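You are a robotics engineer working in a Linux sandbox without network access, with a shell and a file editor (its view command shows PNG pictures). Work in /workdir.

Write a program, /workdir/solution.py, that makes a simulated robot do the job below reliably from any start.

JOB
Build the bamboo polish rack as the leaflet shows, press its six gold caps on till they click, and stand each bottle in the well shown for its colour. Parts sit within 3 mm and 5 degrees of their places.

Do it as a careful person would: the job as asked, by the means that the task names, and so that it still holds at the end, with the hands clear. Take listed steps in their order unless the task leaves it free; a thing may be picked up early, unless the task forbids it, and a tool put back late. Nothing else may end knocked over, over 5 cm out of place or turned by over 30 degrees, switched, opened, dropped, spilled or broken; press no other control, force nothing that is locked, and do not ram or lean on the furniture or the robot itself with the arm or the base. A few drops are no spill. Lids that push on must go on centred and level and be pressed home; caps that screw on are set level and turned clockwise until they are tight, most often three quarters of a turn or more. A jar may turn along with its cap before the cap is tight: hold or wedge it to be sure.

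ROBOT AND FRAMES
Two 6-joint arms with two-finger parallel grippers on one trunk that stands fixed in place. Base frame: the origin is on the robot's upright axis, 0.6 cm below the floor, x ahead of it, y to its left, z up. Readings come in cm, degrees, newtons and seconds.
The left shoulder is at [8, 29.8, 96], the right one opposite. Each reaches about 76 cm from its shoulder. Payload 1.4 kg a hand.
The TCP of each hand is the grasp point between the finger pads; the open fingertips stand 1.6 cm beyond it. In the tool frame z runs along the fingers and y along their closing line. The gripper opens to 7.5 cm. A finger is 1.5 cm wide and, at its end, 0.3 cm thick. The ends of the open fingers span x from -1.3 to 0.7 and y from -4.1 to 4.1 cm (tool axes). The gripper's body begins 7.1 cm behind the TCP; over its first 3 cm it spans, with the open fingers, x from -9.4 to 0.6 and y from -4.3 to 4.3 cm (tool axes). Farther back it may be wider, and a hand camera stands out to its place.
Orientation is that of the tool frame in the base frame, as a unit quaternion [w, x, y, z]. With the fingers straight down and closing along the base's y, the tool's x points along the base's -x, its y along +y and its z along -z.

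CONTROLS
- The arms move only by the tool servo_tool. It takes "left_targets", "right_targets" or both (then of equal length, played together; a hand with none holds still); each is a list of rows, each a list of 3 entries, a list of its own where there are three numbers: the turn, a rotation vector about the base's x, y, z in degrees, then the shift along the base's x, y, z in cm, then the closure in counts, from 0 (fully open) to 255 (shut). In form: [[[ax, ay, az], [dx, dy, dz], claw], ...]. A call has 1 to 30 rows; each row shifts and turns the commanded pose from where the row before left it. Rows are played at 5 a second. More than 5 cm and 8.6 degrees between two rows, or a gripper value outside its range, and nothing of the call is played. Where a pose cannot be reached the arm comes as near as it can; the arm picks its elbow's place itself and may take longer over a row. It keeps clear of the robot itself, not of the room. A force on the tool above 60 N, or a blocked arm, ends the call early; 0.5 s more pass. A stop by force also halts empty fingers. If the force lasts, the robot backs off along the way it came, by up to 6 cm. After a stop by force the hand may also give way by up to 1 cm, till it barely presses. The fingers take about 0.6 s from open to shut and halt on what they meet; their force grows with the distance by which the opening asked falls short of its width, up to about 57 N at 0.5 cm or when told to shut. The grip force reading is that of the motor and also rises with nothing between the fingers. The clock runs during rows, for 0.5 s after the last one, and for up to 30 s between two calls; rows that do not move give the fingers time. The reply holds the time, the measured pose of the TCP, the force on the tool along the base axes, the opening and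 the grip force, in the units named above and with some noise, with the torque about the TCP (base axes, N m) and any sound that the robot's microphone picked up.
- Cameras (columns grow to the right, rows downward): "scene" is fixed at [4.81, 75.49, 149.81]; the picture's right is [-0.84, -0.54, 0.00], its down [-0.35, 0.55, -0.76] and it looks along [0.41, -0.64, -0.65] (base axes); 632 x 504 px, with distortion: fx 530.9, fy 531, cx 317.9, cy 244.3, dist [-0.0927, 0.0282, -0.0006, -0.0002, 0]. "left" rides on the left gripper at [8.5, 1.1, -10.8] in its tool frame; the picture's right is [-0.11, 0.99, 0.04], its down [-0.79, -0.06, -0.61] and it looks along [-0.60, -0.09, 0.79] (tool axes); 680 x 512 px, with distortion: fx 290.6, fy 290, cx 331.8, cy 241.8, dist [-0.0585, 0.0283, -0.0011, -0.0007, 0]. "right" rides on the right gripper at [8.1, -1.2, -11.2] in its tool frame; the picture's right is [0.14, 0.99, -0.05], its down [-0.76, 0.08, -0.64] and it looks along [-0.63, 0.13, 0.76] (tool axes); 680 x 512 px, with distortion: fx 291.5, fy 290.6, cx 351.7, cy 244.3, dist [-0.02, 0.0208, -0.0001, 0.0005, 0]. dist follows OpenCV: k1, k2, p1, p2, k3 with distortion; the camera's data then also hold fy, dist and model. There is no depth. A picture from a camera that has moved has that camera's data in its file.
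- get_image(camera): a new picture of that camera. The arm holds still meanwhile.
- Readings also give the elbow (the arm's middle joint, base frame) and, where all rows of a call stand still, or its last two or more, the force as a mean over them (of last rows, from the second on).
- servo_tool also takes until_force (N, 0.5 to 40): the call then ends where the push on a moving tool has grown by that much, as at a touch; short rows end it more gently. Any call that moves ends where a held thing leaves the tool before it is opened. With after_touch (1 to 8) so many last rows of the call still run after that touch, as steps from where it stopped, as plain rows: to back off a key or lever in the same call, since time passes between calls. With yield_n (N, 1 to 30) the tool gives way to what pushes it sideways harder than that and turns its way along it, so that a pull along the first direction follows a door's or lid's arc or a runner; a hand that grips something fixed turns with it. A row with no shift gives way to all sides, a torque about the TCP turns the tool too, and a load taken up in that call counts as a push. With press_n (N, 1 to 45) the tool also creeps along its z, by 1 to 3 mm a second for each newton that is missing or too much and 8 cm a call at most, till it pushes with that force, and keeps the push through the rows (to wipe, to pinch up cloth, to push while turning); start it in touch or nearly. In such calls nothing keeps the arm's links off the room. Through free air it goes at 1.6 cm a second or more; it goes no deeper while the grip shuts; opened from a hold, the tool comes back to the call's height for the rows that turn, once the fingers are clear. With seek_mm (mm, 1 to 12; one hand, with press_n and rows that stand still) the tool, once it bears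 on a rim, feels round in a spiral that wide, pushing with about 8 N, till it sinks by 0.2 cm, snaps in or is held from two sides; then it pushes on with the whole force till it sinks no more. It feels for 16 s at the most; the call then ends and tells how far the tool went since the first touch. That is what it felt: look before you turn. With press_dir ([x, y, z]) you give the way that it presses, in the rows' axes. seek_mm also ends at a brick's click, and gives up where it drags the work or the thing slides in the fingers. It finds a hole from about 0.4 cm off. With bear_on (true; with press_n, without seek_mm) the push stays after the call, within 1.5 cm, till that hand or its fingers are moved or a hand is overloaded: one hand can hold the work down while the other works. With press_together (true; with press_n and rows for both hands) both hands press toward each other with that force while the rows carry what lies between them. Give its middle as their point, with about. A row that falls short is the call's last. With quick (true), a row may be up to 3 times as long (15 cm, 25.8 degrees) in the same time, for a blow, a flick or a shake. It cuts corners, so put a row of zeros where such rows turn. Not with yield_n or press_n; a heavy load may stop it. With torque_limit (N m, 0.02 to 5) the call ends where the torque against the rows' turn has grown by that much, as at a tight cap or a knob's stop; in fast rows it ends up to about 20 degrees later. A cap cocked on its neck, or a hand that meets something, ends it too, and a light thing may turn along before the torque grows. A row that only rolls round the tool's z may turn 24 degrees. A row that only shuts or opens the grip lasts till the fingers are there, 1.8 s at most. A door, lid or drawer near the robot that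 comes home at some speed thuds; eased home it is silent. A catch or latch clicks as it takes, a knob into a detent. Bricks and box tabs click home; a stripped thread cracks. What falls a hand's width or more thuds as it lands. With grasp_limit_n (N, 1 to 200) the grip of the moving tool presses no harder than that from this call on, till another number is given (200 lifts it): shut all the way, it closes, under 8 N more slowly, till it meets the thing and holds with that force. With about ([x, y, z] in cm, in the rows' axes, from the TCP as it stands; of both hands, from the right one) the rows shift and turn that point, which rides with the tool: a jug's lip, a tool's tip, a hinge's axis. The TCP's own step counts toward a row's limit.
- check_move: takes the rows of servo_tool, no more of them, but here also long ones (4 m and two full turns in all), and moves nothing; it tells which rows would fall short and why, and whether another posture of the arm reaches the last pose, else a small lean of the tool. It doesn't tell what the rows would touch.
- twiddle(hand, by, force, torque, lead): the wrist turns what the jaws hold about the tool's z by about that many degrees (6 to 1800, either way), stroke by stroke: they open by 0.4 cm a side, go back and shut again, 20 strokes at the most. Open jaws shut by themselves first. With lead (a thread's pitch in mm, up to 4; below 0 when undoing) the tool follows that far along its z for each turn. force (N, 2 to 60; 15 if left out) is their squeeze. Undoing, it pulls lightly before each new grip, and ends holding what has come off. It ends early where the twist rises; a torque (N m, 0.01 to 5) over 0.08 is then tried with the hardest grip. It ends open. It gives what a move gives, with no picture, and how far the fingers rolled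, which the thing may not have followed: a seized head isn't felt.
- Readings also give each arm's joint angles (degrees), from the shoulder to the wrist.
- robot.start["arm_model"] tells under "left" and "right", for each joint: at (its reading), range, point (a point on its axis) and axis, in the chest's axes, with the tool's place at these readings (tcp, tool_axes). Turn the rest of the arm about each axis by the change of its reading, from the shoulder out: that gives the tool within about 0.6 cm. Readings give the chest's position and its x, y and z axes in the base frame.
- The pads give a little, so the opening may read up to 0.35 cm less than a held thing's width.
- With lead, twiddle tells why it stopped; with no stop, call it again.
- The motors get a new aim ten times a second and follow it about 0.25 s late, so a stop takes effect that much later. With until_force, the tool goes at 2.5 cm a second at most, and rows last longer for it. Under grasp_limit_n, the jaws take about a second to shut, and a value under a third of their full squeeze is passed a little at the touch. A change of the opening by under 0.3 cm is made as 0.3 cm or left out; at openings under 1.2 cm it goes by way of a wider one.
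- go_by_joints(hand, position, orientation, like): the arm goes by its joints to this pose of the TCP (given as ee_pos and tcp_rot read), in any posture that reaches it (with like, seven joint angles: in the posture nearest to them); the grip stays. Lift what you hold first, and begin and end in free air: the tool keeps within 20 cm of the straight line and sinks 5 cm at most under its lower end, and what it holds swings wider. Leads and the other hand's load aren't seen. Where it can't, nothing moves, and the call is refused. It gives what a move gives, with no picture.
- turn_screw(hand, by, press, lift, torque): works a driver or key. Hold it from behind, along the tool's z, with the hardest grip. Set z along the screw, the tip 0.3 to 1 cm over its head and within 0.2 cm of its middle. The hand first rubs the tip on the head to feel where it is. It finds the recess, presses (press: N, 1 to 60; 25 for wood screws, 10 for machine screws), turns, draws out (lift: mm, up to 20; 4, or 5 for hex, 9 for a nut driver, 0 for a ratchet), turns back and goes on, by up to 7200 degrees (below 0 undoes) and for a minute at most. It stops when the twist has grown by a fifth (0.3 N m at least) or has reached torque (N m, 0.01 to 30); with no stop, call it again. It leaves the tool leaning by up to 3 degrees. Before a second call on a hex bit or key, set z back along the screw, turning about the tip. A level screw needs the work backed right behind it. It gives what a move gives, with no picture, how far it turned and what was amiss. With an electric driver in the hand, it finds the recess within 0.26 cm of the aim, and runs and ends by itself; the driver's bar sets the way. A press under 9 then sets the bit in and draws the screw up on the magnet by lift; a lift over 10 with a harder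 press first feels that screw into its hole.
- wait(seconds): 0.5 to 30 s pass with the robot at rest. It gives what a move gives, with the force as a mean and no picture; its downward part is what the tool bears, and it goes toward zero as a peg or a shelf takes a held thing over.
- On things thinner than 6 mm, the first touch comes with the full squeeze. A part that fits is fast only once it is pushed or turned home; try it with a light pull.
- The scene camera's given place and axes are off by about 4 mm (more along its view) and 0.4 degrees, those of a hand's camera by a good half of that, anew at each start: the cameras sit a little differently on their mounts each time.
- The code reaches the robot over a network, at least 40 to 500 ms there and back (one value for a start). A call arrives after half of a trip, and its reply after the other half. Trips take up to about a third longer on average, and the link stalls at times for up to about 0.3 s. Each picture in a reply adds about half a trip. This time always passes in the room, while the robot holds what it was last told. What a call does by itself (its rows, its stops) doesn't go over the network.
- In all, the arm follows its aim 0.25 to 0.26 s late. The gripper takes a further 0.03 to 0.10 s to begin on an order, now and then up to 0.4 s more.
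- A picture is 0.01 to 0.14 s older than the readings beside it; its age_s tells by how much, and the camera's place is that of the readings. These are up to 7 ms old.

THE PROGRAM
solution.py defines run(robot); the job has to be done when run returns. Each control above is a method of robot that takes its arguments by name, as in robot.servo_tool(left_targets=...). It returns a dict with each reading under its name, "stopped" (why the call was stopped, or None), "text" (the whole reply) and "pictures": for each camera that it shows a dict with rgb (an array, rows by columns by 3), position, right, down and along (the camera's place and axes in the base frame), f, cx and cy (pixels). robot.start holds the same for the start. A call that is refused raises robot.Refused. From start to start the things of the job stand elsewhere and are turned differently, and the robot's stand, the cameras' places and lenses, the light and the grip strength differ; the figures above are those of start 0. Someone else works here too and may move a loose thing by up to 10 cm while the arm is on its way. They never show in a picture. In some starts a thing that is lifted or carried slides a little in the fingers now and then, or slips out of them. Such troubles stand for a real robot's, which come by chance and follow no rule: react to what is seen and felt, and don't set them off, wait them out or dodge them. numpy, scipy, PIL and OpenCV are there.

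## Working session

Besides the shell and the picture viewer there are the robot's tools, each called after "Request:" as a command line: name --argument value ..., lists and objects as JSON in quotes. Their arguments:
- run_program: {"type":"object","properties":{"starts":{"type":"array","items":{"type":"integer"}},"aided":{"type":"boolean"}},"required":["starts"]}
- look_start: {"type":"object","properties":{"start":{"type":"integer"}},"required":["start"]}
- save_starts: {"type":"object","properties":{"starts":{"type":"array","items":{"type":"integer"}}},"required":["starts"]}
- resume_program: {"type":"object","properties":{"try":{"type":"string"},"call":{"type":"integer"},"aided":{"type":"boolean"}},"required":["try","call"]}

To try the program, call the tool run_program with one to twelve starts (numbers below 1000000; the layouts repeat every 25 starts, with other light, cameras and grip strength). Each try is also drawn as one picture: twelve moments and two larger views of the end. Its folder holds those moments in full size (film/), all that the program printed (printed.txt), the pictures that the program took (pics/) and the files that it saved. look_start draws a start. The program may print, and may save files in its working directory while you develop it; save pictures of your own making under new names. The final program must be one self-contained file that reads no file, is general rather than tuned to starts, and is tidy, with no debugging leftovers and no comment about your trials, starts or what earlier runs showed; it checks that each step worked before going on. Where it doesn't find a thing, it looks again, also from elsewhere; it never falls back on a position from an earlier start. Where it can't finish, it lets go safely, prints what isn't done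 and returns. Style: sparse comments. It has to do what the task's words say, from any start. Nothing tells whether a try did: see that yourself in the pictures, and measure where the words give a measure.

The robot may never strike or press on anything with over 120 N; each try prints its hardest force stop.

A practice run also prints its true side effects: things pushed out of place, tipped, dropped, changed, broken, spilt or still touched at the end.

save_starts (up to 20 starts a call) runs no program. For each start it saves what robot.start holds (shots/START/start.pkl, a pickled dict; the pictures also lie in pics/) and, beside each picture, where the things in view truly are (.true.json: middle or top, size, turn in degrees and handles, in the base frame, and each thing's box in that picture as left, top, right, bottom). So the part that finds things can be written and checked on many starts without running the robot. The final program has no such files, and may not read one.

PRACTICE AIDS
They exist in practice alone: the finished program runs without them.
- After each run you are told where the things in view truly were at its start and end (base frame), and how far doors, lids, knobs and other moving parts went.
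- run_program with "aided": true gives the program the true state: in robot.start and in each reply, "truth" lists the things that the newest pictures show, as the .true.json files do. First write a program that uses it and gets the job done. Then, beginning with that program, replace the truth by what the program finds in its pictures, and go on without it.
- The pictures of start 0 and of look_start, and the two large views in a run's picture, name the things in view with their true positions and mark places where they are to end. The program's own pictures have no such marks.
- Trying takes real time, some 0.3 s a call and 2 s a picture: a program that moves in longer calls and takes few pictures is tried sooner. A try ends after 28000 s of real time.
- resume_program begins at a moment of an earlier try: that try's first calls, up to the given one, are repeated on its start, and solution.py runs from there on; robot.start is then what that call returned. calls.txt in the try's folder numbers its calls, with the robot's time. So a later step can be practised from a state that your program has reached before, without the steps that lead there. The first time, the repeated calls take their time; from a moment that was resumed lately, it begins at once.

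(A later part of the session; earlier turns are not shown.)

Request:
run_program --starts '[43,30,44,6]' --aided true

```text
start 43: the program ran to its end; ended at 1071 s after 679 calls; force stops 0; side effects: none; picture: runs/046_start43/film.png
truly, at the start (base frame, cm): rack base middle [50.9, 7.4, 75.5], turned -73.0 degrees; stepped side middle [59.0, 34.9, 80.0], turned -154.0 degrees; stepped side middle [63.5, 37.0, 80.0], turned -154.0 degrees; bamboo shelf middle [35.2, -21.5, 75.3], turned -84.0 degrees; gel polish bottle middle [45.5, 23.5, 78.1], turned -50.0 degrees; gel polish bottle middle [45.9, 30.2, 78.1], turned -112.0 degrees; gel polish bottle middle [44.7, 46.0, 78.1], turned 114.0 degrees; bamboo shelf middle [46.1, -20.5, 75.3], turned -92.0 degrees; gel polish bottle middle [33.6, 27.4, 78.1], turned 17.0 degrees; gel polish bottle middle [41.3, 51.9, 78.1], turned -61.0 degrees; gel polish bottle middle [45.7, 36.8, 78.1], turned 59.0 degrees; bamboo shelf middle [54.8, -19.7, 75.3], turned -104.0 degrees; gel polish bottle middle [31.3, 46.0, 78.1], turned 30.0 degrees; gel polish bottle middle [52.5, 47.2, 78.1], turned 9.0 degrees; gel polish bottle middle [51.2, 38.9, 78.1], turned -34.0 degrees; locking cap middle [68.2, -34.1, 75.5], turned -56.0 degrees
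truly, at the end (base frame, cm): rack base middle [39.9, 3.5, 75.5], turned -88.0 degrees; stepped side middle [40.2, -5.6, 80.2], turned -88.0 degrees; stepped side middle [39.5, 12.4, 80.2], turned -88.0 degrees; bamboo shelf middle [35.0, 3.3, 78.7], turned -88.0 degrees; gel polish bottle middle [34.8, 8.1, 81.8], turned -106.0 degrees; gel polish bottle middle [35.0, 3.2, 81.8], turned 177.0 degrees; gel polish bottle middle [35.2, -1.6, 81.8], turned 16.0 degrees; bamboo shelf middle [39.8, 3.4, 81.1], turned -88.0 degrees; gel polish bottle middle [39.6, 8.1, 84.3], turned -44.0 degrees; gel polish bottle middle [39.8, 3.4, 84.3], turned -162.0 degrees; gel polish bottle middle [40.0, -1.4, 84.3], turned -14.0 degrees; bamboo shelf middle [44.6, 3.6, 83.6], turned -88.0 degrees; gel polish bottle middle [44.4, 8.5, 86.8], turned -42.0 degrees; gel polish bottle middle [44.6, 3.6, 86.8], turned -61.0 degrees; gel polish bottle middle [44.8, -1.2, 86.8], turned -105.0 degrees; locking cap middle [39.5, 12.4, 82.5], turned -5.0 degrees

start 30: the program ran to its end; ended at 976 s after 652 calls; force stops 0; side effects: none; picture: runs/046_start30/film.png
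truly, at the start (base frame, cm): rack base middle [53.5, 11.1, 74.9], turned -70.0 degrees; stepped side middle [57.6, 37.4, 79.3], turned -152.0 degrees; stepped side middle [62.0, 39.6, 79.3], turned -153.0 degrees; bamboo shelf middle [40.4, -24.6, 74.7], turned -90.0 degrees; gel polish bottle middle [36.5, 17.7, 77.4], turned -104.0 degrees; gel polish bottle middle [36.9, 26.2, 77.4], turned -176.0 degrees; gel polish bottle middle [34.2, 46.8, 77.4], turned 2.0 degrees; bamboo shelf middle [51.9, -21.0, 74.7], turned -79.0 degrees; gel polish bottle middle [49.7, 52.0, 77.4], turned -6.0 degrees; gel polish bottle middle [42.0, 39.8, 77.4], turned -124.0 degrees; gel polish bottle middle [35.4, -0.9, 77.4], turned 62.0 degrees; bamboo shelf middle [59.7, -18.7, 74.7], turned -77.0 degrees; gel polish bottle middle [33.4, 21.2, 77.4], turned 41.0 degrees; gel polish bottle middle [38.9, 32.3, 77.4], turned 87.0 degrees; gel polish bottle middle [33.8, 34.0, 77.4], turned 75.0 degrees; locking cap middle [65.2, -30.7, 74.9], turned 131.0 degrees
truly, at the end (base frame, cm): rack base middle [40.8, 17.0, 74.9], turned -87.0 degrees; stepped side middle [41.2, 8.2, 79.4], turned -87.0 degrees; stepped side middle [40.2, 25.8, 79.4], turned -86.0 degrees; bamboo shelf middle [36.0, 16.7, 78.0], turned -87.0 degrees; gel polish bottle middle [35.7, 21.3, 81.1], turned -72.0 degrees; gel polish bottle middle [36.0, 16.7, 81.1], turned -165.0 degrees; gel polish bottle middle [36.3, 11.9, 81.1], turned -93.0 degrees; bamboo shelf middle [40.7, 17.0, 80.4], turned 93.0 degrees; gel polish bottle middle [40.4, 21.6, 83.5], turned -30.0 degrees; gel polish bottle middle [40.7, 17.0, 83.5], turned -138.0 degrees; gel polish bottle middle [41.0, 12.3, 83.5], turned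 109.0 degrees; bamboo shelf middle [45.3, 17.2, 82.8], turned -87.0 degrees; gel polish bottle middle [45.0, 21.9, 85.9], turned 42.0 degrees; gel polish bottle middle [45.3, 17.2, 85.9], turned 50.0 degrees; gel polish bottle middle [45.6, 12.5, 85.9], turned 44.0 degrees; locking cap middle [45.9, 8.4, 84.2], turned 180.0 degrees

start 44: the program ran to its end; ended at 861 s after 543 calls; force stops 0; side effects: none; picture: runs/046_start44/film.png
truly, at the start (base frame, cm): rack base middle [49.2, -14.0, 74.3], turned -87.0 degrees; stepped side middle [57.8, 11.9, 78.6], turned 163.0 degrees; stepped side middle [62.4, 10.5, 78.6], turned 163.0 degrees; bamboo shelf middle [30.3, -38.4, 74.1], turned -92.0 degrees; gel polish bottle middle [46.2, 16.3, 76.8], turned -138.0 degrees; gel polish bottle middle [53.3, 29.0, 76.8], turned -56.0 degrees; gel polish bottle middle [34.6, 7.1, 76.8], turned -175.0 degrees; bamboo shelf middle [38.5, -36.9, 74.1], turned -100.0 degrees; gel polish bottle middle [37.8, 30.8, 76.8], turned 11.0 degrees; gel polish bottle middle [41.9, 26.8, 76.8], turned 1.0 degrees; gel polish bottle middle [38.2, 1.4, 76.8], turned 8.0 degrees; bamboo shelf middle [48.2, -40.0, 74.1], turned -105.0 degrees; gel polish bottle middle [37.6, 19.6, 76.8], turned 175.0 degrees; gel polish bottle middle [37.9, 13.6, 76.8], turned 78.0 degrees; gel polish bottle middle [31.7, 11.5, 76.8], turned 69.0 degrees; locking cap middle [52.8, -55.8, 74.2], turned -63.0 degrees
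truly, at the end (base frame, cm): rack base middle [39.2, -13.5, 74.3], turned -87.0 degrees; stepped side middle [39.6, -22.1, 78.8], turned -87.0 degrees; stepped side middle [38.6, -4.8, 78.8], turned -87.0 degrees; bamboo shelf middle [34.4, -13.7, 77.3], turned 93.0 degrees; gel polish bottle middle [34.2, -9.1, 80.4], turned 170.0 degrees; gel polish bottle middle [34.4, -13.8, 80.4], turned -123.0 degrees; gel polish bottle middle [34.8, -18.3, 80.4], turned 145.0 degrees; bamboo shelf middle [39.1, -13.5, 79.7], turned 93.0 degrees; gel polish bottle middle [38.9, -8.9, 82.8], turned -46.0 degrees; gel polish bottle middle [39.1, -13.5, 82.8], turned -57.0 degrees; gel polish bottle middle [39.4, -18.1, 82.8], turned -39.0 degrees; bamboo shelf middle [43.7, -13.2, 82.1], turned 93.0 degrees; gel polish bottle middle [43.5, -8.6, 85.2], turned 150.0 degrees; gel polish bottle middle [43.7, -13.1, 85.2], turned 51.0 degrees; gel polish bottle middle [44.0, -17.8, 85.2], turned 36.0 degrees; locking cap middle [38.6, -4.8, 81.0], turned -15.0 degrees

start 6: the program ran to its end; ended at 921 s after 615 calls; force stops 0; side effects: none; picture: runs/046_start6/film.png
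truly, at the start (base frame, cm): rack base middle [50.6, 2.0, 75.7], turned -93.0 degrees; stepped side middle [57.3, 27.4, 80.1], turned 179.0 degrees; stepped side middle [62.3, 27.4, 80.1], turned 179.0 degrees; bamboo shelf middle [31.2, -24.6, 75.5], turned -96.0 degrees; gel polish bottle middle [31.2, -5.4, 78.2], turned -44.0 degrees; gel polish bottle middle [39.7, 20.4, 78.2], turned 168.0 degrees; gel polish bottle middle [36.4, 24.3, 78.2], turned -163.0 degrees; bamboo shelf middle [39.5, -28.7, 75.5], turned -99.0 degrees; gel polish bottle middle [34.3, 29.3, 78.2], turned -169.0 degrees; gel polish bottle middle [32.8, 17.2, 78.2], turned 104.0 degrees; gel polish bottle middle [45.9, 27.4, 78.2], turned 86.0 degrees; bamboo shelf middle [47.5, -28.4, 75.5], turned -90.0 degrees; gel polish bottle middle [44.3, 35.8, 78.2], turned 100.0 degrees; gel polish bottle middle [39.9, 29.2, 78.2], turned 142.0 degrees; gel polish bottle middle [52.4, 47.1, 78.2], turned 102.0 degrees; locking cap middle [63.1, -25.6, 75.7], turned 77.0 degrees
truly, at the end (base frame, cm): rack base middle [41.1, 2.0, 75.7], turned -92.0 degrees; stepped side middle [40.7, -6.9, 80.3], turned -92.0 degrees; stepped side middle [41.4, 11.0, 80.3], turned -92.0 degrees; bamboo shelf middle [36.2, 2.2, 78.8], turned -92.0 degrees; gel polish bottle middle [36.4, 7.0, 82.0], turned -29.0 degrees; gel polish bottle middle [36.3, 2.2, 82.0], turned 107.0 degrees; gel polish bottle middle [36.1, -2.6, 82.0], turned 135.0 degrees; bamboo shelf middle [41.0, 2.1, 81.3], turned -92.0 degrees; gel polish bottle middle [41.2, 6.8, 84.4], turned 117.0 degrees; gel polish bottle middle [41.0, 2.0, 84.4], turned 49.0 degrees; gel polish bottle middle [40.8, -2.8, 84.4], turned 19.0 degrees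; bamboo shelf middle [45.7, 1.9, 83.8], turned 88.0 degrees; gel polish bottle middle [46.0, 6.6, 86.9], turned 46.0 degrees; gel polish bottle middle [45.7, 1.8, 86.9], turned 95.0 degrees; gel polish bottle middle [45.6, -3.0, 86.9], turned 38.0 degrees; locking cap middle [41.4, 11.0, 82.6], turned 104.0 degrees
```

```bash
cd /workdir && ls && wc -l parts/*.py && for s in 43 30 44 6; do echo "== $s"; ./tl 046_start$s 200 | tail -60; done
```

```text
build.py
e1.py
ed.py
ev.py
lg
lib.py
log.sh
mkcal.py
mont.py
off.py
ov.py
parts
pics
runs
shots
solution.py
src
start0
t1.py
t10.py
t11.py
t12.py
t13.py
t14.py
t15.py
t16.py
t17.py
t18.py
t19.py
t2.py
t20.py
t21.py
t22.py
t23.py
t24.py
t25.py
t26.py
t27.py
t28.py
t29.py
t3.py
t30.py
t31.py
t32.py
t33.py
t34.py
t35.py
t36.py
t37.py
t38.py
t39.py
t4.py
t40.py
t41.py
t5.py
t6.py
t7.py
t8.py
t9.py
tab.py
tl
v
x_cal.py
x_job.py
x_press.py
x_survey.py
   213 parts/a_math.py
   136 parts/b_shapes.py
   121 parts/c_view.py
   467 parts/d_world.py
   103 parts/e_leaflet.py
   229 parts/f_arm.py
   235 parts/g_survey.py
   240 parts/h_plan.py
   104 parts/i_fit.py
   323 parts/j_job.py
    75 parts/z_dev.py
  2246 total
== 43
[83] dragged left [40. 3.61] -87.82 0.99
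[83] side 4 [1] left tilt 30 1.4 0.48 True
[102] side 5 [-1] left tilt 40 0.3 0.19 False
[117] side 5 [-1] left tilt 10 0.43 0.19 True
[135] shelf 2 [0] right tilt 0 0.24 0.1 True
[154] shelf 3 [1] right tilt 10 0.29 0.14 True
[172] shelf 1 [2] right tilt 20 0.37 0.54 True
[188] cap 20 [2, -1] right tilt 34 0.01 0.07 True
[204] cap 19 [2, 1] right tilt 34 0.03 0.05 True
[221] cap 18 [1, -1] right tilt 42 0.01 0.17 True
[236] cap 16 [1, 1] right tilt 42 0.03 0.25 True
[251] cap 15 [0, -1] right tilt 42 1.49 0.28 True
[267] cap 17 [0, 1] right tilt 47 0.65 0.01 False
[282] cap 17 [0, 1] right tilt 12 0.04 0.33 True
[307] press right 0 31 [0.0, 0.2, 31.8] 8.63 True
[320] press right 0 35 [0.9, -0.1, 34.8] 10.45 True
[333] press right 0 31 [0.5, 0.7, 32.3] 9.96 True
[347] press left 0 26 [0.3, -0.3, 27.2] 6.73 True
[358] press left 0 26 [-1.0, 1.4, 27.5] 7.43 True
[372] press left 0 31 [1.4, -1.1, 31.4] 9.48 True
[374] bottle 14 [2, 2] left tilt 24 0.15 0.18 True
[390] bottle 10 [2, 1] left tilt 12 0.15 0.18 True
[409] bottle 11 [2, 0] left tilt 12 0.15 0.17 True
[427] bottle 7 [1, 2] left tilt 12 0.15 0.2 True
[446] bottle 13 [1, 1] left tilt 12 0.15 0.21 True
[462] MISFIT bottle
[471] MISFIT bottle
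[481] MISFIT bottle
[484] TROUBLE the bottle wouldn't go in
[491] bottle 13 [1, 1] left tilt 12 0.15 0.21 True
[506] MISFIT bottle
[517] MISFIT bottle
[528] MISFIT bottle
[531] TROUBLE the bottle wouldn't go in
[538] bottle 13 [1, 1] left tilt 12 0.15 0.21 True
[550] MISFIT bottle
[559] MISFIT bottle
[572] bottle 8 [1, 0] left tilt 12 0.15 0.23 True
[588] bottle 6 [0, 2] left tilt 12 0.15 0.2 True
[601] MISFIT bottle
[611] MISFIT bottle
[623] MISFIT bottle
[626] TROUBLE the bottle wouldn't go in
[633] bottle 6 [0, 2] left tilt 12 0.15 0.2 True
[648] bottle 12 [0, 1] left tilt 12 0.15 0.19 True
[663] bottle 9 [0, 0] left tilt 12 0.15 0.21 True
[679] time 1541.17 70.92
== 30
[67] ASIDE bottle left [33.38 21.04] [48. 36.]
[81] ASIDE bottle left [36.92 26.1 ] [34. 40.]
[95] ASIDE bottle left [36.47 17.61] [40. -4.]
[123] dragged left [40.46 16.92] -86.6 0.91
[123] side 4 [1] left tilt 30 0.75 0.31 True
[139] side 5 [-1] left tilt 30 0.29 0.18 False
[154] side 5 [-1] left tilt 10 0.46 0.14 True
[171] shelf 2 [0] right tilt 20 0.57 0.3 True
[191] shelf 3 [1] right tilt 30 0.8 0.68 True
[212] shelf 1 [2] right tilt 21 2.0 0.07 False
[227] shelf 1 [2] left tilt 10 1.03 0.25 True
[246] cap 18 [2, -1] left tilt 12 0.06 0.03 True
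[264] cap 20 [2, 1] right tilt 34 0.0 0.05 True
[282] cap 17 [1, -1] right tilt 47 0.01 0.01 False
[294] cap 17 [1, -1] left tilt 12 0.03 0.09 True
[311] cap 16 [1, 1] right tilt 47 0.37 0.01 False
[325] cap 16 [1, 1] right tilt 24 0.01 0.34 True
[342] cap 19 [0, -1] right tilt 51 1.26 0.17 False
[356] cap 19 [0, -1] left tilt 12 0.03 0.98 True
[374] RAKE cap 62.0 [-0.1 -0.45 0.7 ]
[388] refound cap 15 [ 71.8 -21.9 -0.19] 0.52 1.11
[388] cap 15 [0, 1] right tilt 47 0.23 0.01 False
[402] cap 15 [0, 1] right tilt 12 0.03 0.37 True
[431] press left 0 20 [0.7, -0.8, 20.6] 5.26 True
[443] press left 0 20 [-1.2, 1.7, 19.8] 5.88 True
[456] press left 0 26 [-3.1, 1.5, 24.7] 8.09 True
[467] press left 0 26 [-0.9, 1.0, 25.0] 5.9 True
[478] press left 0 26 [1.1, -0.6, 25.7] 6.26 True
[490] press left 0 20 [1.7, -0.2, 19.4] 5.25 True
[492] bottle 13 [2, 2] left tilt 12 0.15 0.16 True
[509] bottle 9 [2, 1] left tilt 12 0.15 0.16 True
[527] bottle 11 [2, 0] left tilt 12 0.15 0.15 True
[543] bottle 10 [1, 2] left tilt 0 0.12 0.17 True
[562] bottle 6 [1, 1] left tilt 12 0.15 0.22 True
[580] bottle 7 [1, 0] left tilt 12 0.15 0.19 True
[598] bottle 8 [0, 2] left tilt 12 0.15 0.25 True
[615] bottle 12 [0, 1] left tilt 12 0.15 0.25 True
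[631] bottle 14 [0, 0] left tilt 12 0.15 0.22 True
[652] time 1240.27 71.8
== 44
[81] dragged right [ 38.48 -13.2 ] -86.78 0.93
[81] side 4 [1] right tilt 50 0.62 1.51 False
[94] side 4 [1] right tilt 10 0.6 0.13 True
[111] side 5 [-1] left tilt 40 0.16 0.15 False
[125] side 5 [-1] left tilt 20 0.7 0.3 True
[142] shelf 3 [0] right tilt 0 0.18 0.17 True
[163] shelf 2 [1] right tilt 0 0.28 0.19 True
[185] shelf 1 [2] right tilt 0 0.32 0.21 True
[204] cap 20 [2, -1] right tilt 12 0.02 0.19 True
[220] cap 15 [2, 1] right tilt 24 0.01 0.04 True
[235] cap 18 [1, -1] right tilt 24 0.01 0.26 True
[251] cap 16 [1, 1] right tilt 24 0.73 0.53 True
[271] cap 17 [0, -1] right tilt 34 0.01 1.2 True
[286] cap 19 [0, 1] right tilt 47 0.13 0.01 False
[299] cap 19 [0, 1] right tilt 12 0.02 1.03 True
[325] press right 0 20 [0.5, 0.3, 22.1] 5.19 True
[335] press right 0 20 [0.3, 0.6, 22.3] 5.41 True
[346] press right 0 20 [4.0, 0.5, 22.2] 6.0 True
[358] press right 0 20 [0.9, 1.1, 21.9] 5.9 True
[368] press right 0 20 [3.0, 0.9, 22.6] 6.85 True
[380] press right 0 20 [-0.6, 0.4, 19.8] 6.46 True
[382] bottle 14 [2, 2] right tilt 12 0.15 0.16 True
[401] bottle 9 [2, 1] right tilt 24 0.15 0.16 True
[419] bottle 10 [2, 0] left tilt 24 0.14 0.22 True
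[435] bottle 8 [1, 2] right tilt 12 0.15 0.18 True
[452] bottle 12 [1, 1] left tilt 24 0.15 0.2 True
[471] bottle 7 [1, 0] left tilt 24 0.15 0.18 True
[488] bottle 13 [0, 2] right tilt 12 0.15 0.2 True
[506] bottle 6 [0, 1] left tilt 24 0.15 0.17 True
[526] bottle 11 [0, 0] left tilt 12 0.15 0.19 True
[543] time 1076.31 61.8
== 6
[141] ASIDE bottle right [31.38 -5.46] [ 56. -18.]
[171] dragged left [40.99 1.96] -92.53 0.88
[171] side 20 [1] left tilt 20 0.17 0.38 False
[184] side 20 [1] left tilt 30 0.37 0.41 True
[201] MISFIT side
[215] side 19 [-1] left tilt 30 0.16 0.18 False
[228] side 19 [-1] left tilt 10 0.49 0.17 True
[248] shelf 2 [0] right tilt 0 0.2 0.1 True
[266] shelf 1 [1] right tilt 10 0.33 0.14 True
[284] shelf 3 [2] right tilt 20 0.57 0.36 True
[301] cap 18 [2, -1] right tilt 34 0.01 0.14 True
[319] cap 17 [2, 1] right tilt 24 0.01 0.04 True
[334] cap 13 [1, -1] right tilt 24 0.4 0.46 True
[350] cap 14 [1, 1] right tilt 34 0.02 0.14 True
[366] cap 15 [0, -1] right tilt 34 0.25 0.49 True
[383] cap 16 [0, 1] right tilt 42 0.0 0.95 True
[405] press right 0 20 [0.5, 0.7, 22.0] 6.0 True
[415] press right 0 20 [-0.2, 0.8, 21.7] 6.02 True
[425] press right 0 20 [1.1, 1.0, 21.1] 6.71 True
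[435] press left 0 20 [-0.5, -0.9, 21.4] 5.58 True
[445] press left 0 20 [-1.1, 0.1, 21.0] 5.84 True
[454] press left 0 20 [0.1, -0.2, 20.1] 6.04 True
[456] bottle 6 [2, 2] left tilt 24 0.15 0.19 True
[472] bottle 8 [2, 1] left tilt 24 0.15 0.18 True
[488] bottle 4 [2, 0] left tilt 12 0.15 0.19 True
[507] bottle 5 [1, 2] left tilt 12 0.15 0.28 True
[525] bottle 7 [1, 1] left tilt 12 0.16 0.25 True
[542] bottle 11 [1, 0] left tilt 12 0.15 0.27 True
[558] bottle 9 [0, 2] left tilt 12 0.15 0.22 True
[576] bottle 12 [0, 1] left tilt 12 0.15 0.23 True
[595] bottle 10 [0, 0] right tilt 24 0.15 0.18 True
[615] time 1114.92 83.31
```

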